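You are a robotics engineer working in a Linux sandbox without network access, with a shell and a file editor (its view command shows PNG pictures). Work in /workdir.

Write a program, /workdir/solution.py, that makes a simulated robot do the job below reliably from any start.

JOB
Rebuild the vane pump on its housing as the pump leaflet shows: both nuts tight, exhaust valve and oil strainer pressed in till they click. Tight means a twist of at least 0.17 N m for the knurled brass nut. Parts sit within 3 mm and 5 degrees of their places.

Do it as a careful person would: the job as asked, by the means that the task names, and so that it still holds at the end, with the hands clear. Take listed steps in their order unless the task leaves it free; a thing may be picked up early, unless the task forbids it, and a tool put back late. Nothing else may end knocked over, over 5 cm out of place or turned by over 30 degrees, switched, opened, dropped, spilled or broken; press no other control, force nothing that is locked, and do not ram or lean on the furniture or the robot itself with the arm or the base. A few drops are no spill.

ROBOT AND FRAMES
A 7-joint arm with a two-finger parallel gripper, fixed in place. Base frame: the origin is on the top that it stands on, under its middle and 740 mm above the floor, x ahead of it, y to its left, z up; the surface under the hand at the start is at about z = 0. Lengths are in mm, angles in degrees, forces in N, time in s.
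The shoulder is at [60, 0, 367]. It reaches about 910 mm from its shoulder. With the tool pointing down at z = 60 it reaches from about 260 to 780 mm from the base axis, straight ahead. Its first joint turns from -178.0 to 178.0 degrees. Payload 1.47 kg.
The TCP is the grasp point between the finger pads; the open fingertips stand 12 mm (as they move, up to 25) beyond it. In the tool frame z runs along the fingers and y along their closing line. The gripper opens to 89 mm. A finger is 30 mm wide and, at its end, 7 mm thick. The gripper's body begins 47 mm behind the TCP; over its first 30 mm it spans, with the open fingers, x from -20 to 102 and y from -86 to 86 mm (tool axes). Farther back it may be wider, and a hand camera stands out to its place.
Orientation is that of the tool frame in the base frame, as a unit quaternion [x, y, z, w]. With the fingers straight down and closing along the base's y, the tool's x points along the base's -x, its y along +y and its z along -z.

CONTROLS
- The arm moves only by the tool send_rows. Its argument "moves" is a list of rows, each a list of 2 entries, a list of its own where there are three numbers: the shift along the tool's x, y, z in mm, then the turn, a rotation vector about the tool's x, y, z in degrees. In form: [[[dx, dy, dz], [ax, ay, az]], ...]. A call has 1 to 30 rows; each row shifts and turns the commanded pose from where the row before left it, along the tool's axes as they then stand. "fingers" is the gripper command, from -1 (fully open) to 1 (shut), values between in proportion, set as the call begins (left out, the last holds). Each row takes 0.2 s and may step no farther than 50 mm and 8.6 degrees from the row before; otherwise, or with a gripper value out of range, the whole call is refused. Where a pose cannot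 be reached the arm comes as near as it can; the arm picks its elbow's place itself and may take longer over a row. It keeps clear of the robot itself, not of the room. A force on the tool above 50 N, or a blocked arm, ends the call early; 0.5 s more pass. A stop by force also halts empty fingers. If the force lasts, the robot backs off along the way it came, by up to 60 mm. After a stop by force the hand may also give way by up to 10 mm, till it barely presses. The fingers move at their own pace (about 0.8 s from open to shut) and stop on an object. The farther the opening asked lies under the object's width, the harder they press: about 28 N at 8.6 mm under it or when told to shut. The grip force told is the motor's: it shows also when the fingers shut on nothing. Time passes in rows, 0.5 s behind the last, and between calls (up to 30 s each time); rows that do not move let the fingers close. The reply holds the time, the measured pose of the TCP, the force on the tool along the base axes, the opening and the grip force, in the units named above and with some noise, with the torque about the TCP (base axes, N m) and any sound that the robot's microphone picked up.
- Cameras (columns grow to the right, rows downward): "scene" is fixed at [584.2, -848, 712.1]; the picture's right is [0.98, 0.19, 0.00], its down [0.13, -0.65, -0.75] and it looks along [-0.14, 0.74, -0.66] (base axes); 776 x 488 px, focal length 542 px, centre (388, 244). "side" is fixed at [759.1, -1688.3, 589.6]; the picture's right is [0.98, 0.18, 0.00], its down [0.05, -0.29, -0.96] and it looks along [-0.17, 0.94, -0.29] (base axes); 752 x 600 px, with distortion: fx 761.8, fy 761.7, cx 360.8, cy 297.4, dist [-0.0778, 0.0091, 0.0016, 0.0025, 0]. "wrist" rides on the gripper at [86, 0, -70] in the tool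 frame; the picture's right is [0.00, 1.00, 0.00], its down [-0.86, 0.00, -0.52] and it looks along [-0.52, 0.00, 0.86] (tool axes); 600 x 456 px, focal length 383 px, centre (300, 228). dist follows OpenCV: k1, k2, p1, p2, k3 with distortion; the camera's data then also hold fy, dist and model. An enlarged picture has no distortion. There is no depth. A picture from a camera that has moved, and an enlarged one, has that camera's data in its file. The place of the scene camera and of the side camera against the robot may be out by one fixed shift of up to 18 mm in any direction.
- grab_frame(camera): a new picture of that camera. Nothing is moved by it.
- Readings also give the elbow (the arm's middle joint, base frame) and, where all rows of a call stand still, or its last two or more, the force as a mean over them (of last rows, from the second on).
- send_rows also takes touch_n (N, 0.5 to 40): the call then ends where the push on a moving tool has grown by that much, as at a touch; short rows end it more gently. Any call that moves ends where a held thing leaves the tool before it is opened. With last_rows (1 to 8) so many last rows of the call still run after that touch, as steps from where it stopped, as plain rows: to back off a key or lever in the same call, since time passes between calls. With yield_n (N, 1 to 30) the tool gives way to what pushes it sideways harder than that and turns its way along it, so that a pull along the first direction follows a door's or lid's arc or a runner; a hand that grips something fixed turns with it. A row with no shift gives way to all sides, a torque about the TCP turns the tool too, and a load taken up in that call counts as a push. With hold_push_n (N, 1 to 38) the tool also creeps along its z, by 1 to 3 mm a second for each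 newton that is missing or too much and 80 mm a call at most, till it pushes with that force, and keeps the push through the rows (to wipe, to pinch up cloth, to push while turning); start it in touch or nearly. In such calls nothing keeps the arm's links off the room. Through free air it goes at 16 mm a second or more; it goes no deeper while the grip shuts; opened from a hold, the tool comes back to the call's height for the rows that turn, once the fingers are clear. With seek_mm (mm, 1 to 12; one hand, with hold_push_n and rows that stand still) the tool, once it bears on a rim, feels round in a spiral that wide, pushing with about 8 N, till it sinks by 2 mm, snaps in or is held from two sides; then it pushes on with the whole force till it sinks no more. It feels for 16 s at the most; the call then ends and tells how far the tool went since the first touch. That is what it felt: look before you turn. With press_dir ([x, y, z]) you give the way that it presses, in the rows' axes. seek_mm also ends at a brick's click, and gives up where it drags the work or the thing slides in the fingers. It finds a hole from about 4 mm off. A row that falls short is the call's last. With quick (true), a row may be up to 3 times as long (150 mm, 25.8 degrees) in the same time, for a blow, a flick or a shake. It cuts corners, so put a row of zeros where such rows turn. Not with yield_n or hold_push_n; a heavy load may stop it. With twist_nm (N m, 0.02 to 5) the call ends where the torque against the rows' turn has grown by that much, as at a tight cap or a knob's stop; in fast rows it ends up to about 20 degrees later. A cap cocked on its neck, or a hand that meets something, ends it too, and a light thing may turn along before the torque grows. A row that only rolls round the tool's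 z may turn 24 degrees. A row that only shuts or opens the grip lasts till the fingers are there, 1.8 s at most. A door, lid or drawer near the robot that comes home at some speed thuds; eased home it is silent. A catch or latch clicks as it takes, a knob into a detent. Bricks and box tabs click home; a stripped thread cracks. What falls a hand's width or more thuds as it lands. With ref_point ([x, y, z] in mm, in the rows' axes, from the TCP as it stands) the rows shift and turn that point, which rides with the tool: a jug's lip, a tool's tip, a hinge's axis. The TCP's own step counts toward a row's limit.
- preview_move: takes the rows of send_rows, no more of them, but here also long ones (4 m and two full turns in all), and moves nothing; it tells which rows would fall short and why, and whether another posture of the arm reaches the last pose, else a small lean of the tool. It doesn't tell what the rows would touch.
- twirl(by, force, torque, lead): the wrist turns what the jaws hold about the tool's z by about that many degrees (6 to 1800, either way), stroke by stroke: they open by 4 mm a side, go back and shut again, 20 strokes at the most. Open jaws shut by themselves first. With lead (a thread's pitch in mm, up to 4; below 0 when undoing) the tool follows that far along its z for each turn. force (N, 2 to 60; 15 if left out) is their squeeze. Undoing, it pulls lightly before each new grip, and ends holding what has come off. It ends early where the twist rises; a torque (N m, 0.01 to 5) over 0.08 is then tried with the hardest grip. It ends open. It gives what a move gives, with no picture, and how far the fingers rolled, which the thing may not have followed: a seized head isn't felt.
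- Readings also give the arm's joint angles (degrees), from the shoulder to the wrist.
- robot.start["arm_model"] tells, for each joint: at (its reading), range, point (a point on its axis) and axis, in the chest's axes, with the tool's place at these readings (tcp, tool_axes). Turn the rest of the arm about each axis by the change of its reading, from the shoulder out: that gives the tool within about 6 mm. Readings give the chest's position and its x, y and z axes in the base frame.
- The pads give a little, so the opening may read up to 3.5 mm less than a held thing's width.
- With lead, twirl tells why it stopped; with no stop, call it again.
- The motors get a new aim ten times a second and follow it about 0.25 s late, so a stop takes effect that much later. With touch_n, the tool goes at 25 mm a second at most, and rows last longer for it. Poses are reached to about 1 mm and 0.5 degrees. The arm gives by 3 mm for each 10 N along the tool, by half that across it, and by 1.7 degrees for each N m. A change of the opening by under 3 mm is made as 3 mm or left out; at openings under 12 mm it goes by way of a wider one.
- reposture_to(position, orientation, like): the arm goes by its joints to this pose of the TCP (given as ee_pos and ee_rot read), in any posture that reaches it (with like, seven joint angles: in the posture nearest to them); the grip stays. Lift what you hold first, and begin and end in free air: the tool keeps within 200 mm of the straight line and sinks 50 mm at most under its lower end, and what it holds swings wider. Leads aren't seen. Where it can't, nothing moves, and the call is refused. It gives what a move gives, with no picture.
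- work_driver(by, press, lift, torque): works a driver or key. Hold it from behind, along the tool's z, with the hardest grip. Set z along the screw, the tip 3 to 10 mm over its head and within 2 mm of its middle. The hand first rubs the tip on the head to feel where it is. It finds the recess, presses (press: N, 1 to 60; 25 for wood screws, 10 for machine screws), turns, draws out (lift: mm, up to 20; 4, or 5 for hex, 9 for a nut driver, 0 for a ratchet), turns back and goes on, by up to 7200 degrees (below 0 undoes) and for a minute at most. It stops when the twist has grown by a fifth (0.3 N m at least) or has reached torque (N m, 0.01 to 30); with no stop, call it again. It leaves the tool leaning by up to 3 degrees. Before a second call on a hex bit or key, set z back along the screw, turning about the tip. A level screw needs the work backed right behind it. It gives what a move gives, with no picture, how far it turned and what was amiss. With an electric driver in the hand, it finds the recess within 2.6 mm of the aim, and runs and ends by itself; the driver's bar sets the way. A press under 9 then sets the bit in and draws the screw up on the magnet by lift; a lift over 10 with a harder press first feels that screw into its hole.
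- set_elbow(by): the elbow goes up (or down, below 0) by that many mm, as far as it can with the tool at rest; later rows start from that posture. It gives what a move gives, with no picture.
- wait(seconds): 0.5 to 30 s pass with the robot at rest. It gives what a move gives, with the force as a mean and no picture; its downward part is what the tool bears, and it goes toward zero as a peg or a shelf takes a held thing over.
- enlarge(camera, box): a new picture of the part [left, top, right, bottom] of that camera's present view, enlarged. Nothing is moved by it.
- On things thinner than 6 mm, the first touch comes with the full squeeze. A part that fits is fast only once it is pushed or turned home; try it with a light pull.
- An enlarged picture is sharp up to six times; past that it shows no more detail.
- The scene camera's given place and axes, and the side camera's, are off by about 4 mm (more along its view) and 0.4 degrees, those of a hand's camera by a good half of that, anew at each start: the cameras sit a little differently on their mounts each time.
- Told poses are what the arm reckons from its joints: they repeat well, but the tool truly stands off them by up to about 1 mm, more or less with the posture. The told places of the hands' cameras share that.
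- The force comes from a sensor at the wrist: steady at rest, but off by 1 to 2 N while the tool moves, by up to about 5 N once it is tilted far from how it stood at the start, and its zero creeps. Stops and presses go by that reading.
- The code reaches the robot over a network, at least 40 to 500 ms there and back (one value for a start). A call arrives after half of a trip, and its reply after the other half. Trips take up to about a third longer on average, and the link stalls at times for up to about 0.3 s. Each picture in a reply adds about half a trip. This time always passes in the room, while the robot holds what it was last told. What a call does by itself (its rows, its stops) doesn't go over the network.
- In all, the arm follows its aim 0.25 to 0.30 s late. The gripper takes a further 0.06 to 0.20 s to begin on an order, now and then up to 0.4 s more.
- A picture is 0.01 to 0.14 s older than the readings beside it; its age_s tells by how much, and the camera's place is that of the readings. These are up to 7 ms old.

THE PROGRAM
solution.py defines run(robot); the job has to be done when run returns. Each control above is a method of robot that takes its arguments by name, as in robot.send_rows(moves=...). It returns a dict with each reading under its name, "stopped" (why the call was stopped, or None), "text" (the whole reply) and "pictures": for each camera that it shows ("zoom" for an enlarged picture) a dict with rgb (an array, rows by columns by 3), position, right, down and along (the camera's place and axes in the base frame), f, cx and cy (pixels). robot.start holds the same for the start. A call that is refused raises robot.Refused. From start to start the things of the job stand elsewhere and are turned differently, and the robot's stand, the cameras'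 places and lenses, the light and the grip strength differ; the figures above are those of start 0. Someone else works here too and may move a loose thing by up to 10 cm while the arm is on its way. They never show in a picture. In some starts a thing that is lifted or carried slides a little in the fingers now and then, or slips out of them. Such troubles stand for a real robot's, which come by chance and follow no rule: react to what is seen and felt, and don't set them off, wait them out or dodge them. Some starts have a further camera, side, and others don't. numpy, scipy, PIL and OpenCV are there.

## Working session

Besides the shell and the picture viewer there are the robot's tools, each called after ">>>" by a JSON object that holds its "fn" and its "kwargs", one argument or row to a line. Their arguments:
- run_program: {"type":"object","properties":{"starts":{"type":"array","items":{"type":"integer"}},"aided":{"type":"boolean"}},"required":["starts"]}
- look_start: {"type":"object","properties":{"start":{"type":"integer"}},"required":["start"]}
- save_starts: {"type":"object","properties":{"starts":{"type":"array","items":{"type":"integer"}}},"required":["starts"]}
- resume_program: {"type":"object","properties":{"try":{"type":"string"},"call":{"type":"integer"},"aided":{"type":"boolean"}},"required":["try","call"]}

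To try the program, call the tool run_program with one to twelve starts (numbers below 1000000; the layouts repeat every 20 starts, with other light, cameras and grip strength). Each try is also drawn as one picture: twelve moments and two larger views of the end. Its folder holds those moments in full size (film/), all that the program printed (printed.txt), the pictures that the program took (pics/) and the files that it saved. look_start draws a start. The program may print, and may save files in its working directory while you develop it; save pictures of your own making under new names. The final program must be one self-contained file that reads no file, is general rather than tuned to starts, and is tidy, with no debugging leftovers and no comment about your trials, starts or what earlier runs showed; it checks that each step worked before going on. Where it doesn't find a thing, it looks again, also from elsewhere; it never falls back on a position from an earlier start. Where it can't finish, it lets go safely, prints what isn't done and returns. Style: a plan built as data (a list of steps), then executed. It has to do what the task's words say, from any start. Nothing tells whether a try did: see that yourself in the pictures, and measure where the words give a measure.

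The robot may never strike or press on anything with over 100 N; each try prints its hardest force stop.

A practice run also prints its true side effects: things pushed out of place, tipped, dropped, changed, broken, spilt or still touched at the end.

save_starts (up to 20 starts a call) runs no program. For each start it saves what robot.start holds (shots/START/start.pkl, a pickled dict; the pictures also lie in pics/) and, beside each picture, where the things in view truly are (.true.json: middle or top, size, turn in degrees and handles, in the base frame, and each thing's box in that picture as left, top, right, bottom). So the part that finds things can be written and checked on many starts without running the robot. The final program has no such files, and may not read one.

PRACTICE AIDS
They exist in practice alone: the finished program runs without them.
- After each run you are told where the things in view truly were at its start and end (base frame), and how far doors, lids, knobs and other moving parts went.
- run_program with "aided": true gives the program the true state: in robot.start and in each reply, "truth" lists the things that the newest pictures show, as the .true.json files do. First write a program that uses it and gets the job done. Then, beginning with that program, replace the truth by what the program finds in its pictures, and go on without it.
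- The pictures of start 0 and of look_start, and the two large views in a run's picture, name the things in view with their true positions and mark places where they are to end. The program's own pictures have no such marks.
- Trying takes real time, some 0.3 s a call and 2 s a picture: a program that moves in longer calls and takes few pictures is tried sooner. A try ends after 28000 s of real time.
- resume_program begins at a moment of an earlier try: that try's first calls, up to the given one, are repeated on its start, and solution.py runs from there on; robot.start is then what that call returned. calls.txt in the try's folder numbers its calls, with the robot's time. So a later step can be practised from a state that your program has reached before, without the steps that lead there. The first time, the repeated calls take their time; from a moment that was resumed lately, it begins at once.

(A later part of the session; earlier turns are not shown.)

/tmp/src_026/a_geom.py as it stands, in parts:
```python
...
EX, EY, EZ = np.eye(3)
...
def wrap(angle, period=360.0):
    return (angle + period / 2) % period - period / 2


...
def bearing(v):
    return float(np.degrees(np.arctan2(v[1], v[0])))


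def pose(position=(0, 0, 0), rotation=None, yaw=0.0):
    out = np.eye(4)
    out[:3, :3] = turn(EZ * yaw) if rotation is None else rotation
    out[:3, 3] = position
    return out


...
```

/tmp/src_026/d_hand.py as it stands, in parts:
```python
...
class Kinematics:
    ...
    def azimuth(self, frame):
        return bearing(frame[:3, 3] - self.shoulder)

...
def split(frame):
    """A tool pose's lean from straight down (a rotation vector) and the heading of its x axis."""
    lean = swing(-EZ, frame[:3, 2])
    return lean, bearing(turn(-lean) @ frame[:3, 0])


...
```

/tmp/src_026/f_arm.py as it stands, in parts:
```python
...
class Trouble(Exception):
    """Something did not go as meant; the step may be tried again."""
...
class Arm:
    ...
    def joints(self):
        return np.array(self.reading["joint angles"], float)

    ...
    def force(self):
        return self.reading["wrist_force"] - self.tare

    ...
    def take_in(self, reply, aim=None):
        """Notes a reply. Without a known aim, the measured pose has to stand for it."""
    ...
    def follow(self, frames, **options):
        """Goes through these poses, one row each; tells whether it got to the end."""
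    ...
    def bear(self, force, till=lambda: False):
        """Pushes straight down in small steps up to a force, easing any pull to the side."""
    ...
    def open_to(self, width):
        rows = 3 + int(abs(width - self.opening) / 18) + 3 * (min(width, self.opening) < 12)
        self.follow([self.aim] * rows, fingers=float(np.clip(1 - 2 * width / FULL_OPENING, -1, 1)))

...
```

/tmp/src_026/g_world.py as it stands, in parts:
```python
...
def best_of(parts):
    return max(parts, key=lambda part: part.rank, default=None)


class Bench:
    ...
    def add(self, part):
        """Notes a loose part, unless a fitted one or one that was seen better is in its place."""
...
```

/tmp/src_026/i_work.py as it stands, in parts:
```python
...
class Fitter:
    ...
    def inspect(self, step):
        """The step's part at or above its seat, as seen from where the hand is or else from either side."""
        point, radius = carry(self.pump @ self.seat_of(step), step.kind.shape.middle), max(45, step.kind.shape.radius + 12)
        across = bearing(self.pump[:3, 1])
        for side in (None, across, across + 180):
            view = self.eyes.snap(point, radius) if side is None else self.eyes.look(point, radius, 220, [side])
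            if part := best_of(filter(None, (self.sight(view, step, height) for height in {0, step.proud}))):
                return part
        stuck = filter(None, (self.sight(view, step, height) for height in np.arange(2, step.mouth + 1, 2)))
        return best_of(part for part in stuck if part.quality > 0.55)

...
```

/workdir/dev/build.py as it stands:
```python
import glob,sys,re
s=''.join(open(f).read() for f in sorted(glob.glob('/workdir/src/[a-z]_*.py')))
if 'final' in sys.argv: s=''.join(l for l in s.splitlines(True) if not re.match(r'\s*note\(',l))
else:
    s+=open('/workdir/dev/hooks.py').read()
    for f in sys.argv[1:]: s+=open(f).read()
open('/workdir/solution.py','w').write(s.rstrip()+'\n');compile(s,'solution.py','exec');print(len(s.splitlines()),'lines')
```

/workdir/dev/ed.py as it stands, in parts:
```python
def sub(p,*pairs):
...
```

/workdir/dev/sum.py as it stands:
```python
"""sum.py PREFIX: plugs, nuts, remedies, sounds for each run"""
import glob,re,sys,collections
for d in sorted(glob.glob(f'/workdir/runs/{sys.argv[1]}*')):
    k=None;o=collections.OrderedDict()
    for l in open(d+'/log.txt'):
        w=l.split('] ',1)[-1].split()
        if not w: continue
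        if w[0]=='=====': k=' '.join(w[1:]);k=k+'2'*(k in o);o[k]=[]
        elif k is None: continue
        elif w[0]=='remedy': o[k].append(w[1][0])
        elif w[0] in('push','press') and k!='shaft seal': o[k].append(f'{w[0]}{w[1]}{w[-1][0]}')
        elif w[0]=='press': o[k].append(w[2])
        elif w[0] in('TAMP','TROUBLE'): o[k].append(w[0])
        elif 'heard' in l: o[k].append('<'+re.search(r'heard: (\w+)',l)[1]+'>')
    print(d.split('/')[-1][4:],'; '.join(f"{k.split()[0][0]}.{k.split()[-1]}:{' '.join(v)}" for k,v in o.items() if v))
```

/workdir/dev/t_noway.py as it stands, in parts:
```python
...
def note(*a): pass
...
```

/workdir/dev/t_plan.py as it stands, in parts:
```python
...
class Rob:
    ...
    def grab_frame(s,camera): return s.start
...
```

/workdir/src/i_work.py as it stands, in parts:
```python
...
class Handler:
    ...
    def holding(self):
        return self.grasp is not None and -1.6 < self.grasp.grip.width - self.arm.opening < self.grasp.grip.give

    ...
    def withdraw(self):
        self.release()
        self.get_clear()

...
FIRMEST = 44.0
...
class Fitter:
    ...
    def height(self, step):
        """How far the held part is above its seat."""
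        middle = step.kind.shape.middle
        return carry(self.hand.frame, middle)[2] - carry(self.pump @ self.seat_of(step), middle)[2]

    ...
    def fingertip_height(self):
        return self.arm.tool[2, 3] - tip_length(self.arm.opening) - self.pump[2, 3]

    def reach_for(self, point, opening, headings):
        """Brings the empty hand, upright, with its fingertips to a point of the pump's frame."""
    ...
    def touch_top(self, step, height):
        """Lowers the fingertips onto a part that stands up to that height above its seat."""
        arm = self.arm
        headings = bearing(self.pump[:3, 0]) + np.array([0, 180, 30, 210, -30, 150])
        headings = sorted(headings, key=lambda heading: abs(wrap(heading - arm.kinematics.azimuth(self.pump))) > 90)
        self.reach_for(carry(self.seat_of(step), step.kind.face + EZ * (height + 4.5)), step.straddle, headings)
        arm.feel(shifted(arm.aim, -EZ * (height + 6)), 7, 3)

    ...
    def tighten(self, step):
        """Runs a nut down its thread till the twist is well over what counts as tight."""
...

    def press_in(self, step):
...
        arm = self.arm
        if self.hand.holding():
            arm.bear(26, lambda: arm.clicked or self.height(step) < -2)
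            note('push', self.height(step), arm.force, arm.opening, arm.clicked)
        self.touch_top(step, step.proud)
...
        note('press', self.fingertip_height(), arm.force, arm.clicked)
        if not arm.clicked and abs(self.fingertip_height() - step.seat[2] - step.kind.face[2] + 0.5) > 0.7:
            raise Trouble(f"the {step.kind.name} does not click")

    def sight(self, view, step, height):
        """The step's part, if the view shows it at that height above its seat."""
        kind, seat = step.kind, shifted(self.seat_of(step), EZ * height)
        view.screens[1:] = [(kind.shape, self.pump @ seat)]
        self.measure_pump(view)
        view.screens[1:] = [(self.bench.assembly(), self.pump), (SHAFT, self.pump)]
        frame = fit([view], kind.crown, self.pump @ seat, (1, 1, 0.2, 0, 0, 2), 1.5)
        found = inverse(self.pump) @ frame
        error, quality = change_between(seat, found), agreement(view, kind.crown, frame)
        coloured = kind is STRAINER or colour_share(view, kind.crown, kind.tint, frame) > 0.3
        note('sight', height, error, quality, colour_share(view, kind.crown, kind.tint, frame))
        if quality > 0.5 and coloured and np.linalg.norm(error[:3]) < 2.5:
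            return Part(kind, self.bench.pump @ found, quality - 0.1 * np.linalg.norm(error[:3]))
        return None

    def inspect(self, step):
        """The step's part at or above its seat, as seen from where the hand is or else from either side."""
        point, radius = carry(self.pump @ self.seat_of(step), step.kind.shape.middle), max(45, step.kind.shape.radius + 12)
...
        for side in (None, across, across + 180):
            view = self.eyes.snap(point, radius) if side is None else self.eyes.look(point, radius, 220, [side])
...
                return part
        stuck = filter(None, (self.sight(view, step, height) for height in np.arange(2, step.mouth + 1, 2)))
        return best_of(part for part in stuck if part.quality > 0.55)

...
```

View /workdir/v/m.png

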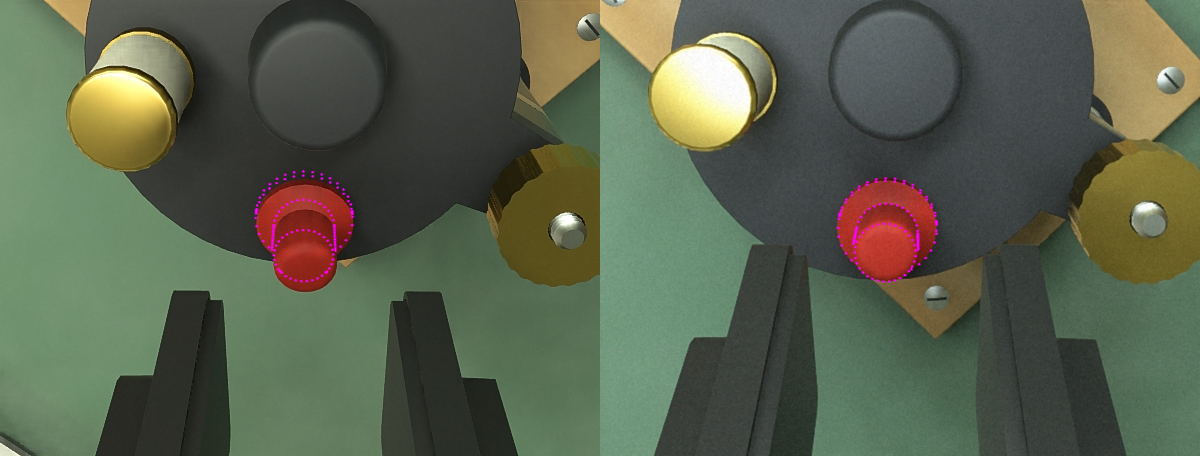

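```bash
cd /workdir && cat > /tmp/e.py <<'E'
exec(open('/workdir/dev/ed.py').read())
sub('i_work.py',
(('    def press_in(self, step):','    def sight(self, view, step, height):'),
'''    def press_in(self, step):
        """Starts a plug in while it is still in the grip, then presses it flat with the shut fingers; it has to click."""
        arm = self.arm
        if self.hand.holding():
            arm.bear(26, lambda: arm.clicked or self.height(step) < -2)
            note('push', self.height(step), arm.force, arm.opening, arm.clicked)
        self.touch_top(step, step.proud)
        arm.bear(FIRMEST, lambda: arm.clicked and arm.force[2] > 24)
        note('press', self.fingertip_height(), arm.force, arm.clicked)
        if not arm.clicked and abs(self.fingertip_height() - step.seat[2] - step.kind.face[2] + 0.5) > 0.7:
            raise Trouble(f"the {step.kind.name} does not click")

'''),
('''            if part := best_of(filter(None, (self.sight(view, step, height) for height in {0, step.proud}))):''',
'''            if part := best_of(filter(None, (self.sight(view, step, height) for height in heights))):'''),
('''        across = bearing(self.pump[:3, 1])
        for side''','''        across, heights = bearing(self.pump[:3, 1]), {0} if self.arm.clicked else {0, step.proud}
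        for side'''))
E
python3 /tmp/e.py; grep -h twirl runs/026_start69/rcalls.txt runs/026_start70/rcalls.txt | cut -c1-420 | sed -E 's/\[[-0-9., ]{30,}\]//'; cat dev/resume.sh; grep "=====" runs/026_start69/log.txt | tail -4
```

```text
367 twirl {'by': 1800, 'force': 15, 'torque': 0.25, 'lead': 1.0} [386.1, -52.2, 124.8] [0.3, 0.1, -0.8] [0.0, 0.04, 0.0] 37.6 0.1  fingers rolled: 1090.0 | strokes: 7
368 twirl {'by': 1800, 'force': 15, 'torque': 0.25, 'lead': 1.0} [385.4, -52.6, 121.7] [0.2, 0.1, -0.9] [-0.02, 0.03, 0.0] 37.6 0.0  fingers rolled: 900.0 | strokes: 6
369 twirl {'by': 1800, 'force': 15, 'torque': 0.25, 'lead': 1.0} [386.4, -52.5, 121.0] [0.2, -0.1, -0.7] [0.02, 0.02, -0.01] 37.6 0.1  fingers rolled: 182.0 | strokes: 4 | stopped: the twist at the wrist rose to the torque asked for
401 twirl {'by': 1800, 'force': 15, 'torque': 0.25, 'lead': 1.0} [455.9, -123.5, 125.1] [0.3, 0.0, -0.7] [0.0, 0.03, 0.0] 38.0 0.1  fingers rolled: 1140.0 | strokes: 7
402 twirl {'by': 1800, 'force': 15, 'torque': 0.25, 'lead': 1.0} [456.3, -122.3, 122.3] [0.2, 0.0, -0.5] [-0.01, 0.03, -0.02] 37.6 0.1  fingers rolled: 900.0 | strokes: 6
403 twirl {'by': 1800, 'force': 15, 'torque': 0.25, 'lead': 1.0} [456.7, -123.5, 122.1] [-0.2, -0.2, -0.4] [0.02, -0.03, -0.01] 37.6 0.0  fingers rolled: 114.0 | strokes: 3 | stopped: the twist at the wrist rose to the torque asked for
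358 twirl {'by': 1800, 'force': 15, 'torque': 0.25, 'lead': 1.0} [386.3, -52.6, 126.0] [-0.2, 0.8, -0.1] [-0.12, -0.03, 0.0] 38.0 0.0  fingers rolled: 1090.0 | strokes: 7
359 twirl {'by': 1800, 'force': 15, 'torque': 0.25, 'lead': 1.0} [386.3, -52.4, 123.2] [-0.2, 0.5, -0.1] [-0.07, -0.02, 0.0] 38.0 0.0  fingers rolled: 900.0 | strokes: 6
360 twirl {'by': 1800, 'force': 15, 'torque': 0.25, 'lead': 1.0} [386.5, -52.6, 122.7] [-0.2, 0.5, -0.1] [-0.07, -0.02, 0.0] 37.5 0.1  fingers rolled: 183.0 | strokes: 4 | stopped: the twist at the wrist rose to the torque asked for
388 twirl {'by': 1800, 'force': 15, 'torque': 0.25, 'lead': 1.0} [457.2, -123.9, 124.8] [0.0, 0.3, -0.1] [-0.04, 0.01, 0.0] 37.5 0.1  fingers rolled: 1140.0 | strokes: 7
389 twirl {'by': 1800, 'force': 15, 'torque': 0.25, 'lead': 1.0} [456.9, -123.5, 122.1] [-0.3, 0.3, -0.1] [-0.04, -0.04, 0.0] 37.5 0.0  fingers rolled: 900.0 | strokes: 6
390 twirl {'by': 1800, 'force': 15, 'torque': 0.25, 'lead': 1.0} [456.9, -123.6, 122.2] [0.0, 0.4, 0.0] [-0.07, 0.01, 0.0] 37.5 0.2  fingers rolled: 110.0 | strokes: 3 | stopped: the twist at the wrist rose to the torque asked for
#!/bin/bash
# dev/resume.sh RUN CALL : builds a solution.py that goes on from the state saved at that call
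cat > /tmp/resume.py <<E
_S['resume']=1
def _run(robot):
    d='/workdir/runs/$1/';st=_pickle.load(open(d+'states.pkl','rb'))[$2];now=robot.start
    robot.start=_pickle.load(open(d+'start.pkl','rb'));_pickle.dump(robot.start,open('start.pkl','wb'));_S['n']=$2
    plan=make_plan();f=Fitter(robot,[s.kind for s in plan]);K={s.kind.name:s.kind for s in plan};b=f.bench
    f.arm.bias=st['bias'];f.arm.pictures=4;f.arm.take_in(robot.wait(seconds=.5))
    f.eyes.wrist.error,f.eyes.scene.error=st['error'],st['serror'];b.pump,b.tray,b.leaflet=st['pump'],st['tray'],st['leaflet'];f.finder.promise=np.float64(st['promise'])
    b.fence=Fence(np.eye(3),np.eye(4));vars(b.fence).update(st['fence']);b.posts=st['posts']
    import glob,json
    fs=dict(zip([m['call'] for m in _pickle.load(open(d+'views.pkl','rb'))],sorted(glob.glob(d+'pics/*_zoom.png'),key=lambda f:int(f.split('/')[-1].split('_')[0]))))
    def vw(c):
        p=json.load(open(fs[c][:-4]+'.json'));p['rgb']=cv2.imread(fs[c])[:,:,::-1].copy();return View(p,f.eyes.wrist)
    b.loose=[Part(K[n],x,q,vw(c),su) for n,x,q,c,su in st['loose']];b.fitted=[Part(K[n],x,q) for n,x,q in st['fitted']]
    execute(f,plan[len(b.fitted):${3:-99}])
E
python3 /workdir/dev/build.py /tmp/resume.py
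[336 650s] ===== knurled nut
[371 861s] ===== knurled nut
[405 1057s] ===== oil strainer
[433 1107s] ===== exhaust valve
```

```bash
cd /workdir && dev/resume.sh 026_start69 405 && python3 - <<'E'
s=open('/tmp/resume.py').read()
s+='''    global NUT_TWIST
    NUT_TWIST=0.2
    for st_ in plan[13:15]: f.tighten(st_)
    f.hand.withdraw()
'''
open('/tmp/resume.py','w').write(s)
E
python3 dev/build.py /tmp/resume.py
```

```text
2555 lines
2559 lines
```

>>> {"fn": "resume_program", "kwargs": {
  "try": "026_start69",
  "call": 405
}}

```text
start 69: the program ran to its end; ended at 1094 s after 18 calls; force stops 0; side effects: none; picture: runs/027_start69/film.png
truly, at the start (base frame, mm): orange shaft seal middle [518.0, -245.0, 23.0], turned -43.0 degrees; tall slotted rotor middle [277.0, 128.0, 13.0], turned -137.0 degrees; tall stator ring middle [226.0, -38.0, 13.0], turned -36.0 degrees; tall brown vane middle [547.0, -193.0, 25.0], turned 47.0 degrees; tall brown vane middle [576.0, -220.0, 25.0], turned 47.0 degrees; short slotted rotor middle [370.0, 242.0, 8.0], turned 95.0 degrees; short stator ring middle [449.0, 59.0, 8.0], turned 0.0 degrees; short green vane middle [497.0, -40.0, 8.0], turned -48.0 degrees; short green vane middle [763.0, -129.0, 8.0], turned 177.0 degrees; flat middle plate middle [731.0, -226.0, 15.0], turned -56.0 degrees; black end cover middle [621.0, -82.0, 11.0], turned -38.0 degrees; small steel washer middle [570.0, -293.0, 21.0], turned -43.0 degrees; small steel washer middle [614.0, -334.0, 21.0], turned -43.0 degrees; knurled brass nut middle [303.0, -132.0, 8.0], turned -23.0 degrees; knurled brass nut middle [567.0, 24.0, 8.0], turned 126.0 degrees; red exhaust valve middle [388.0, -295.0, 8.0],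 turned -26.0 degrees
truly, at the end (base frame, mm): orange shaft seal middle [432.0, -78.0, 31.0], turned -29.0 degrees; tall slotted rotor middle [431.0, -78.0, 47.0], turned 133.0 degrees; tall stator ring middle [434.0, -75.0, 47.0], turned -45.0 degrees; tall brown vane middle [446.0, -93.0, 47.0], turned 133.0 degrees; tall brown vane middle [417.0, -63.0, 47.0], turned -45.0 degrees; short slotted rotor middle [431.0, -78.0, 74.0], turned -44.0 degrees; short stator ring middle [434.0, -75.0, 74.0], turned -45.0 degrees; short green vane middle [445.0, -91.0, 74.0], turned -43.0 degrees; short green vane middle [417.0, -64.0, 74.0], turned 135.0 degrees; flat middle plate middle [434.0, -75.0, 63.0], turned -45.0 degrees; black end cover middle [435.0, -75.0, 93.0], turned -45.0 degrees; small steel washer middle [386.0, -53.0, 91.0], turned -40.0 degrees; small steel washer middle [457.0, -123.0, 91.0], turned -43.0 degrees; knurled brass nut middle [457.0, -123.0, 99.0], turned -11.0 degrees; knurled brass nut middle [386.0, -52.0, 99.0], turned -140.0 degrees; red exhaust valve middle [388.0, -295.0, 8.0], turned -26.0 degrees
Giving up: housing, tray and leaflet are not all to be seen.
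CRASH TypeError("'NoneType' object is not subscriptable")
```

```bash
cd /workdir && sed -i 's/^    execute(f,plan/    f.finder.take_stock=lambda:None\n    execute(f,plan/' dev/resume.sh /tmp/resume.py && python3 dev/build.py /tmp/resume.py
```

```text
2560 lines
```

>>> {"fn": "resume_program", "kwargs": {
  "try": "026_start69",
  "call": 405
}}

```text
start 69: the program ran to its end; ended at 1284 s after 121 calls; force stops 0; side effects: none; picture: runs/028_start69/film.png
truly, at the start (base frame, mm): orange shaft seal middle [518.0, -245.0, 23.0], turned -43.0 degrees; tall slotted rotor middle [277.0, 128.0, 13.0], turned -137.0 degrees; tall stator ring middle [226.0, -38.0, 13.0], turned -36.0 degrees; tall brown vane middle [547.0, -193.0, 25.0], turned 47.0 degrees; tall brown vane middle [576.0, -220.0, 25.0], turned 47.0 degrees; short slotted rotor middle [370.0, 242.0, 8.0], turned 95.0 degrees; short stator ring middle [449.0, 59.0, 8.0], turned 0.0 degrees; short green vane middle [497.0, -40.0, 8.0], turned -48.0 degrees; short green vane middle [763.0, -129.0, 8.0], turned 177.0 degrees; flat middle plate middle [731.0, -226.0, 15.0], turned -56.0 degrees; black end cover middle [621.0, -82.0, 11.0], turned -38.0 degrees; small steel washer middle [570.0, -293.0, 21.0], turned -43.0 degrees; small steel washer middle [614.0, -334.0, 21.0], turned -43.0 degrees; knurled brass nut middle [303.0, -132.0, 8.0], turned -23.0 degrees; knurled brass nut middle [567.0, 24.0, 8.0], turned 126.0 degrees; red exhaust valve middle [388.0, -295.0, 8.0], turned -26.0 degrees
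truly, at the end (base frame, mm): tall stator ring middle [434.0, -75.0, 47.0], turned -45.0 degrees; short stator ring middle [434.0, -75.0, 74.0], turned -45.0 degrees; flat middle plate middle [434.0, -75.0, 63.0], turned -45.0 degrees; black end cover middle [435.0, -75.0, 93.0], turned -45.0 degrees; small steel washer middle [386.0, -53.0, 91.0], turned -40.0 degrees; knurled brass nut middle [457.0, -123.0, 99.0], turned -20.0 degrees; knurled brass nut middle [386.0, -52.0, 99.0], turned -140.0 degrees; red exhaust valve middle [434.0, -46.0, 95.0], turned -81.0 degrees; white oil strainer middle [464.0, -76.0, 99.0], turned -18.0 degrees; pump parts board middle [604.0, -284.0, 12.0], turned -43.0 degrees; pump leaflet middle [660.0, 124.0, 133.0], turned -45.0 degrees; plate rest middle [727.0, -229.0, 6.0], turned -56.0 degrees
```

```bash
cd /workdir && python3 dev/sum.py 028; grep -E "twirl|sight|\] press|\] push" runs/028_start69/log.txt | cut -c1-200; grep -v -e preview -e enlarge runs/028_start69/calls.txt | grep -i twirl | tail -3 | cut -c1-600
```

```text
start69 o.strainer:w push-2.19F <snap> press114.56T; e.valve:w <snap> push0.12T press106.55T
[432 1105s] push -2.19 [ 0.8 -0.4 18.9] 17.7 False
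[448 1131s] press 114.56 [-6.8  0.2 26.1] True
[452 1135s] sight 0 [-0.34  0.4   0.04  0.    0.    0.  ] 0.78 0.35
[498 1219s] push 0.12 [-1.4  0.4  7.9] 11.6 True
[511 1241s] press 106.55 [-8.   0.7 28.4] True
[514 1244s] sight 0 [-0.14  0.12  0.02  0.    0.   -0.  ] 0.83 1.0
[519 1263s]   > twirl fingers rolled: 1.0 | strokes: 2 | stopped: the twist at the wrist rose to the torque asked for
[519 1263s] twirl 104.22 [-19.7  -0.6  10.7 157.6   0.3  22.8 -33.6] 37.6 [ 0.1 -0.1 -0.3]
[525 1282s]   > twirl fingers rolled: 1.0 | strokes: 2 | stopped: the twist at the wrist rose to the torque asked for
[525 1282s] twirl 104.12 [-22.5  12.1   5.  140.3  -2.1  27.8 -41.3] 37.6 [0.1 0.1 0.1]
403 1055.3 s twirl
519 1263.4 s twirl
525 1282.2 s twirl
```

```bash
cd /workdir; dev/resume.sh 026_start69 405 0 && python3 - <<'E'
s=open('/tmp/resume.py').read()
s+='''    f.pump=b.pump;a=f.arm
    for st_ in plan[13:15]:
        f.reach_for(np.add(st_.seat, EZ * 8), 35, a.kinematics.azimuth(f.pump) + np.array([40, 0, 80]))
        o=[a.reading['moment'][2]];a.open_to(14);o.append(a.reading['moment'][2]);h0=split(a.tool)[1];note('grip',a.opening,a.force,o)
        for i in range(24):
            a.follow([a.aim@pose(yaw=1.0)]*3);note('roll',round(wrap(split(a.tool)[1]-h0),1),a.reading['moment'][2],a.opening,a.force)
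            if abs(a.reading['moment'][2])>0.33: break
        a.open_to(35);f.hand.withdraw()
'''
open('/tmp/resume.py','w').write(s)
E
python3 dev/build.py /tmp/resume.py
```

```text
2556 lines
2564 lines
```

>>> {"fn": "resume_program", "kwargs": {
  "try": "026_start69",
  "call": 405
}}

```text
start 69: the program ran to its end; ended at 1147 s after 64 calls; force stops 0; side effects: none; picture: runs/029_start69/film.png
truly, at the start (base frame, mm): orange shaft seal middle [518.0, -245.0, 23.0], turned -43.0 degrees; tall slotted rotor middle [277.0, 128.0, 13.0], turned -137.0 degrees; tall stator ring middle [226.0, -38.0, 13.0], turned -36.0 degrees; tall brown vane middle [547.0, -193.0, 25.0], turned 47.0 degrees; tall brown vane middle [576.0, -220.0, 25.0], turned 47.0 degrees; short slotted rotor middle [370.0, 242.0, 8.0], turned 95.0 degrees; short stator ring middle [449.0, 59.0, 8.0], turned 0.0 degrees; short green vane middle [497.0, -40.0, 8.0], turned -48.0 degrees; short green vane middle [763.0, -129.0, 8.0], turned 177.0 degrees; flat middle plate middle [731.0, -226.0, 15.0], turned -56.0 degrees; black end cover middle [621.0, -82.0, 11.0], turned -38.0 degrees; small steel washer middle [570.0, -293.0, 21.0], turned -43.0 degrees; small steel washer middle [614.0, -334.0, 21.0], turned -43.0 degrees; knurled brass nut middle [303.0, -132.0, 8.0], turned -23.0 degrees; knurled brass nut middle [567.0, 24.0, 8.0], turned 126.0 degrees; red exhaust valve middle [388.0, -295.0, 8.0], turned -26.0 degrees
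truly, at the end (base frame, mm): tall stator ring middle [434.0, -75.0, 47.0], turned -45.0 degrees; short slotted rotor middle [431.0, -78.0, 74.0], turned -44.0 degrees; short stator ring middle [434.0, -75.0, 74.0], turned -45.0 degrees; flat middle plate middle [434.0, -75.0, 63.0], turned -45.0 degrees; black end cover middle [435.0, -75.0, 93.0], turned -45.0 degrees; small steel washer middle [386.0, -53.0, 91.0], turned -40.0 degrees; knurled brass nut middle [457.0, -123.0, 99.0], turned -19.0 degrees; knurled brass nut middle [386.0, -52.0, 99.0], turned -143.0 degrees; red exhaust valve middle [388.0, -295.0, 8.0], turned -26.0 degrees; white oil strainer middle [454.0, -337.0, 9.0], turned 115.0 degrees; pump parts board middle [604.0, -284.0, 12.0], turned -43.0 degrees; pump leaflet middle [660.0, 124.0, 133.0], turned -45.0 degrees; plate rest middle [727.0, -229.0, 6.0], turned -56.0 degrees
```

```bash
cd /workdir && grep -E "grip|roll|heard" runs/029_start69/log.txt | cut -c1-120
```

```text
[412 1070s] grip 24.3 [ 0.4 -1.7  0.4] [-0.01, -0.05]
[413 1071s] roll -0.9 0.13 24.3 [0.  0.1 0.7]
[414 1073s] roll -1.7 0.15 24.3 [0.2 0.  0.1]
[415 1074s] roll -2.5 0.19 23.9 [ 0.1 -0.3 -0.1]
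[416 1075s] roll -3.5 0.16 23.9 [-0.2  0.   0.1]
[417 1077s] roll -4.5 0.17 24.3 [-0.1 -0.6 -0.1]
[418 1078s] roll -5.8 0.24 24.3 [-0.1 -0.1  0.3]
[419 1079s] roll -6.5 0.19 24.3 [ 0.1 -0.7  0.2]
[420 1080s] roll -7.5 0.29 24.3 [ 0.1 -0.2 -0.1]
[421 1082s] roll -8.4 0.24 24.3 [ 0.1 -0.9  0. ]
[422 1083s] roll -9.6 0.24 24.3 [-0.1 -0.3  0.2]
[423 1084s] roll -10.3 0.17 24.9 [ 0.  -0.6  0.1]
[424 1086s] roll -11.4 0.21 24.9 [-0.1 -0.7  0.3]
[425 1087s] roll -12.6 0.25 24.9 [0. 0. 0.]
[426 1088s] roll -13.4 0.26 24.9 [ 0.1  0.2 -0.1]
[427 1090s] roll -14.6 0.18 24.9 [-0.1 -0.5  0.2]
[428 1091s] roll -15.5 0.23 24.9 [ 0.  -0.2  0. ]
[429 1092s] roll -16.6 0.23 24.9 [ 0.1 -0.1  0. ]
[430 1094s] roll -17.7 0.16 24.9 [ 0.2 -0.5  0. ]
[431 1095s] roll -18.5 0.17 24.9 [ 0.1 -0.7  0. ]
[432 1096s] roll -19.5 0.1 24.9 [-0.1 -1.   0.2]
[433 1097s] roll -20.4 0.18 24.9 [0.  0.  0.2]
[434 1099s] roll -21.5 0.14 24.9 [-0.1 -0.2 -0.1]
[435 1100s] roll -22.6 0.13 24.9 [-0.4 -0.2  0.5]
[436 1101s] roll -23.8 0.09 24.9 [ 0.  -0.6 -0.1]
[443 1112s] grip 24.9 [0.2 0.4 0.1] [-0.01, 0.06]
[444 1113s] roll -0.7 0.22 24.9 [ 0.1 -0.1 -0.2]
[445 1115s] roll -1.9 0.2 24.9 [ 0.3 -0.4 -0.1]
[446 1116s] roll -2.8 0.2 24.9 [-0.1 -0.5  0.1]
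[447 1117s] roll -3.6 0.17 24.9 [ 0.  -0.7  0. ]
[448 1119s] roll -4.8 0.22 24.9 [-0.2 -0.6  0. ]
[449 1120s] roll -5.8 0.15 24.9 [ 0.1 -0.6  0. ]
[450 1121s] roll -6.8 0.2 24.9 [ 0.2 -0.3  0. ]
[451 1122s] roll -7.6 0.26 24.9 [ 0.  -0.4 -0.1]
[452 1124s] roll -8.8 0.25 24.9 [ 0.4 -0.2  0. ]
[453 1125s] roll -9.7 0.14 24.9 [ 0.1 -0.4  0.3]
[454 1126s] roll -10.9 0.15 24.9 [ 0.1 -0.6  0. ]
[455 1128s] roll -11.7 0.25 24.9 [-0.2 -0.4  0.3]
[456 1129s] roll -13.0 0.18 24.9 [ 0.3 -0.3  0. ]
[457 1130s] roll -13.9 0.22 24.9 [ 0.  -0.5  0.2]
[458 1132s] roll -14.7 0.14 24.9 [-0.2 -0.6  0.3]
[459 1133s] roll -15.7 0.17 24.9 [ 2.4 -0.1  0. ]
[460 1134s] roll -16.6 0.13 24.9 [ 0.4 -0.3 -0.1]
[461 1136s] roll -17.8 0.19 24.9 [ 0.  -0.4 -0.1]
[462 1137s] roll -19.0 0.13 24.9 [ 0.5 -0.4 -0.1]
[463 1138s] roll -19.8 0.17 24.9 [ 0.8 -0.6 -0.1]
[464 1139s] roll -21.0 0.11 24.9 [-0.2 -0.4  0.2]
[465 1141s] roll -21.8 0.09 24.9 [ 0.  -0.3  0.1]
[466 1142s] roll -23.1 0.07 24.9 [-0.2 -0.3  0.3]
[467 1143s] roll -23.9 0.08 24.9 [ 0.2 -0.4 -0.1]
```

```bash
cd /workdir; dev/resume.sh 026_start69 405 0 && python3 - <<'E'
s=open('/tmp/resume.py').read()
s+='''    f.pump=b.pump;a=f.arm
    def yaws():
        t=robot.grab_frame(camera='scene')['truth'];t=t['things'] if isinstance(t,dict) else t
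        return [(x.get('yaw'),x['centre'][2]) for x in t if 'nut' in x['name']]
    for n,st_ in enumerate(plan[13:15]):
        f.reach_for(np.add(st_.seat, EZ * 10), 35, a.kinematics.azimuth(f.pump) + np.array([40, 0, 80]));note('Y',yaws())
        if n==0: a.take_in(robot.twirl(by=-120,force=30,torque=0.5,lead=-1));note('Y undo',yaws())
        for tq in ((.09,.13,) if n==0 else ())+(.17,.2,.25,.25,.3,.35):
            a.take_in(robot.twirl(by=300,force=15,torque=tq,lead=1));note('Y',tq,yaws(),f.fingertip_height())
        f.hand.withdraw()
'''
open('/tmp/resume.py','w').write(s)
E
python3 dev/build.py /tmp/resume.py
```

```text
2556 lines
2566 lines
```

>>> {"fn": "resume_program", "kwargs": {
  "try": "026_start69",
  "call": 405,
  "aided": true
}}

```text
start 69: the program ran to its end; ended at 1329 s after 44 calls; force stops 0; side effects: none; picture: runs/030_start69/film.png
truly, at the start (base frame, mm): orange shaft seal middle [518.0, -245.0, 23.0], turned -43.0 degrees; tall slotted rotor middle [277.0, 128.0, 13.0], turned -137.0 degrees; tall stator ring middle [226.0, -38.0, 13.0], turned -36.0 degrees; tall brown vane middle [547.0, -193.0, 25.0], turned 47.0 degrees; tall brown vane middle [576.0, -220.0, 25.0], turned 47.0 degrees; short slotted rotor middle [370.0, 242.0, 8.0], turned 95.0 degrees; short stator ring middle [449.0, 59.0, 8.0], turned 0.0 degrees; short green vane middle [497.0, -40.0, 8.0], turned -48.0 degrees; short green vane middle [763.0, -129.0, 8.0], turned 177.0 degrees; flat middle plate middle [731.0, -226.0, 15.0], turned -56.0 degrees; black end cover middle [621.0, -82.0, 11.0], turned -38.0 degrees; small steel washer middle [570.0, -293.0, 21.0], turned -43.0 degrees; small steel washer middle [614.0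, -334.0, 21.0], turned -43.0 degrees; knurled brass nut middle [303.0, -132.0, 8.0], turned -23.0 degrees; knurled brass nut middle [567.0, 24.0, 8.0], turned 126.0 degrees; red exhaust valve middle [388.0, -295.0, 8.0], turned -26.0 degrees
truly, at the end (base frame, mm): tall stator ring middle [434.0, -75.0, 47.0], turned -45.0 degrees; short stator ring middle [434.0, -75.0, 74.0], turned -45.0 degrees; flat middle plate middle [434.0, -75.0, 63.0], turned -45.0 degrees; black end cover middle [435.0, -75.0, 93.0], turned -45.0 degrees; knurled brass nut middle [457.0, -123.0, 99.0], turned -28.0 degrees; knurled brass nut middle [386.0, -52.0, 99.0], turned -136.0 degrees; red exhaust valve middle [388.0, -295.0, 8.0], turned -26.0 degrees; white oil strainer middle [454.0, -337.0, 9.0], turned 115.0 degrees; pump parts board middle [604.0, -284.0, 12.0], turned -43.0 degrees; pump leaflet middle [660.0, 124.0, 133.0], turned -45.0 degrees; plate rest middle [727.0, -229.0, 6.0], turned -56.0 degrees
```

```bash
cd /workdir && grep -E "\] Y|twirl|heard|Error" runs/030_start69/log.txt | cut -c1-220
```

```text
[412 1068s] Y [(-11.0, 99.0), (-140.0, 99.0)]
[413 1091s]   > twirl fingers rolled: -120.0 | strokes: 3
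[414 1091s] Y undo [(-11.0, 99.0), (-20.0, 99.0)]
[415 1106s]   > twirl fingers rolled: 86.0 | strokes: 3 | stopped: the twist at the wrist rose to the torque asked for
[416 1106s] Y 0.09 [(-11.0, 99.0), (-108.0, 99.0)] 101.29
[417 1118s]   > twirl fingers rolled: 1.0 | strokes: 2 | stopped: the twist at the wrist rose to the torque asked for
[418 1118s] Y 0.13 [(-11.0, 99.0), (-109.0, 99.0)] 101.29
[419 1130s]   > twirl fingers rolled: 1.0 | strokes: 2 | stopped: the twist at the wrist rose to the torque asked for
[420 1130s] Y 0.17 [(-11.0, 99.0), (-113.0, 99.0)] 101.09
[421 1143s]   > twirl fingers rolled: 1.0 | strokes: 2 | stopped: the twist at the wrist rose to the torque asked for
[422 1143s] Y 0.2 [(-11.0, 99.0), (-118.0, 99.0)] 100.99
[423 1155s]   > twirl fingers rolled: 1.0 | strokes: 2 | stopped: the twist at the wrist rose to the torque asked for
[424 1155s] Y 0.25 [(-11.0, 99.0), (-126.0, 99.0)] 100.19
[425 1167s]   > twirl fingers rolled: 1.0 | strokes: 2 | stopped: the twist at the wrist rose to the torque asked for
[426 1167s] Y 0.25 [(-11.0, 99.0), (-130.0, 99.0)] 100.09
[427 1179s]   > twirl fingers rolled: 1.0 | strokes: 2 | stopped: the twist at the wrist rose to the torque asked for
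[428 1179s] Y 0.3 [(-11.0, 99.0), (-134.0, 99.0)] 99.89
[429 1215s]   > twirl fingers rolled: 147.0 | strokes: 5 | stopped: the twist at the wrist rose to the torque asked for
[430 1215s] Y 0.35 [(-11.0, 99.0), (-136.0, 99.0)] 98.79
[436 1222s] Y [(-11.0, 99.0), (-136.0, 99.0)]
[437 1235s]   > twirl fingers rolled: 0.0 | strokes: 2 | stopped: the twist at the wrist rose to the torque asked for
[438 1235s] Y 0.17 [(-18.0, 99.0), (-136.0, 99.0)] 101.55
[439 1247s]   > twirl fingers rolled: 1.0 | strokes: 2 | stopped: the twist at the wrist rose to the torque asked for
[440 1247s] Y 0.2 [(-22.0, 99.0), (-136.0, 99.0)] 101.29
[441 1259s]   > twirl fingers rolled: 1.0 | strokes: 2 | stopped: the twist at the wrist rose to the torque asked for
[442 1259s] Y 0.25 [(-25.0, 99.0), (-136.0, 99.0)] 101.19
[443 1271s]   > twirl fingers rolled: 0.0 | strokes: 2 | stopped: the twist at the wrist rose to the torque asked for
[444 1271s] Y 0.25 [(-25.0, 99.0), (-136.0, 99.0)] 101.19
[445 1292s]   > twirl fingers rolled: 300.0 | strokes: 3
[446 1292s] Y 0.3 [(-26.0, 99.0), (-136.0, 99.0)] 100.99
[447 1327s]   > twirl fingers rolled: 145.0 | strokes: 5 | stopped: the twist at the wrist rose to the torque asked for
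[448 1327s] Y 0.35 [(-28.0, 99.0), (-136.0, 99.0)] 101.29
```

```bash
cd /workdir; dev/resume.sh 026_start69 405 0 && python3 - <<'E'
s=open('/tmp/resume.py').read()
s+='''    f.pump=b.pump;a=f.arm
    def yaws():
        t=robot.grab_frame(camera='scene')['truth'];t=t['things'] if isinstance(t,dict) else t
        return [x.get('yaw') for x in t if 'nut' in x['name']]
    for n,st_ in enumerate(plan[13:15]):
        f.reach_for(np.add(st_.seat, EZ * 7), 35, a.kinematics.azimuth(f.pump) + np.array([40, 0, 80]));note('Y',yaws())
        for i in range(4):
            a.take_in(robot.twirl(by=60,force=60,torque=.32,lead=1));note('Y',yaws(),f.fingertip_height(),a.joints[6])
        m0=np.mean([robot.wait(seconds=.5)['moment'][2] for _ in range(8)])
        a.open_to(14)
        for i in range(16):
            a.follow([a.aim@pose(yaw=1.0*k) for k in(1,2,3,3)]);note('Y roll',np.mean([robot.wait(seconds=.5)['moment'][2] for _ in range(5)])-m0,yaws() if i%4==3 else '')
        a.open_to(35);f.hand.withdraw()
'''
open('/tmp/resume.py','w').write(s)
E
python3 dev/build.py /tmp/resume.py
```

```text
2556 lines
2569 lines
```

>>> {"fn": "resume_program", "kwargs": {
  "try": "026_start69",
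  "call": 405,
  "aided": true
}}

```text
start 69: the program ran to its end; ended at 1454 s after 252 calls; force stops 0; side effects: none; picture: runs/031_start69/film.png
truly, at the start (base frame, mm): orange shaft seal middle [518.0, -245.0, 23.0], turned -43.0 degrees; tall slotted rotor middle [277.0, 128.0, 13.0], turned -137.0 degrees; tall stator ring middle [226.0, -38.0, 13.0], turned -36.0 degrees; tall brown vane middle [547.0, -193.0, 25.0], turned 47.0 degrees; tall brown vane middle [576.0, -220.0, 25.0], turned 47.0 degrees; short slotted rotor middle [370.0, 242.0, 8.0], turned 95.0 degrees; short stator ring middle [449.0, 59.0, 8.0], turned 0.0 degrees; short green vane middle [497.0, -40.0, 8.0], turned -48.0 degrees; short green vane middle [763.0, -129.0, 8.0], turned 177.0 degrees; flat middle plate middle [731.0, -226.0, 15.0], turned -56.0 degrees; black end cover middle [621.0, -82.0, 11.0], turned -38.0 degrees; small steel washer middle [570.0, -293.0, 21.0], turned -43.0 degrees; small steel washer middle [614.0, -334.0, 21.0], turned -43.0 degrees; knurled brass nut middle [303.0, -132.0, 8.0], turned -23.0 degrees; knurled brass nut middle [567.0, 24.0, 8.0], turned 126.0 degrees; red exhaust valve middle [388.0, -295.0, 8.0], turned -26.0 degrees
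truly, at the end (base frame, mm): tall stator ring middle [434.0, -75.0, 47.0], turned -45.0 degrees; short stator ring middle [434.0, -75.0, 74.0], turned -45.0 degrees; flat middle plate middle [434.0, -75.0, 63.0], turned -45.0 degrees; black end cover middle [435.0, -75.0, 93.0], turned -45.0 degrees; small steel washer middle [386.0, -53.0, 91.0], turned -40.0 degrees; knurled brass nut middle [457.0, -123.0, 99.0], turned -28.0 degrees; knurled brass nut middle [386.0, -52.0, 99.0], turned -144.0 degrees; red exhaust valve middle [388.0, -295.0, 8.0], turned -26.0 degrees; white oil strainer middle [454.0, -337.0, 9.0], turned 115.0 degrees; pump parts board middle [604.0, -284.0, 12.0], turned -43.0 degrees; pump leaflet middle [660.0, 124.0, 133.0], turned -45.0 degrees; plate rest middle [727.0, -229.0, 6.0], turned -56.0 degrees
```

```bash
cd /workdir && grep -E "\] Y|twirl|heard|Error" runs/031_start69/log.txt | cut -d']' -f2- | cut -c1-100 | paste -sd' ' | fold -w 4000
```

```text
 Y [-11.0, -140.0]    > twirl fingers rolled: 1.0 | strokes: 2 | stopped: the twist at the wrist rose to the torque ask  Y [-11.0, -140.0] 98.99 -30.5    > twirl fingers rolled: 60.0 | strokes: 3  Y [-11.0, -141.0] 98.39 29.5    > twirl fingers rolled: 60.0 | strokes: 1  Y [-11.0, -141.0] 98.49 89.5    > twirl fingers rolled: 60.0 | strokes: 3  Y [-11.0, -142.0] 98.09 150.8  Y roll 0.14   Y roll 0.13   Y roll 0.12   Y roll 0.05 [-11.0, -143.0]  Y roll 0.05   Y roll 0.02   Y roll -0.01   Y roll -0.08 [-11.0, -143.0]  Y roll -0.09   Y roll 0.07   Y roll 0.16   Y roll 0.13 [-11.0, -144.0]  Y roll 0.11   Y roll 0.09   Y roll 0.06   Y roll 0.01 [-11.0, -145.0]  Y [-11.0, -145.0]    > twirl fingers rolled: 30.0 | strokes: 2 | stopped: the twist at the wrist rose to the torque as  Y [-24.0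, -145.0] 99.19 -35.7    > twirl fingers rolled: 1.0 | strokes: 2 | stopped: the twist at the wrist rose to the torque ask  Y [-24.0, -145.0] 98.92 -33.8    > twirl fingers rolled: 21.0 | strokes: 2 | stopped: the twist at the wrist rose to the torque as  Y [-24.0, -145.0] 98.69 -6.0    > twirl fingers rolled: 60.0 | strokes: 1  Y [-25.0, -145.0] 98.69 50.3  Y roll 0.12   Y roll 0.09   Y roll 0.12   Y roll 0.07 [-26.0, -144.0]  Y roll 0.04   Y roll -0.02   Y roll -0.03   Y roll -0.08 [-26.0, -144.0]  Y roll -0.03   Y roll 0.11   Y roll 0.13   Y roll 0.13 [-27.0, -144.0]  Y roll 0.11   Y roll 0.08   Y roll 0.07   Y roll 0.07 [-28.0, -144.0]
```

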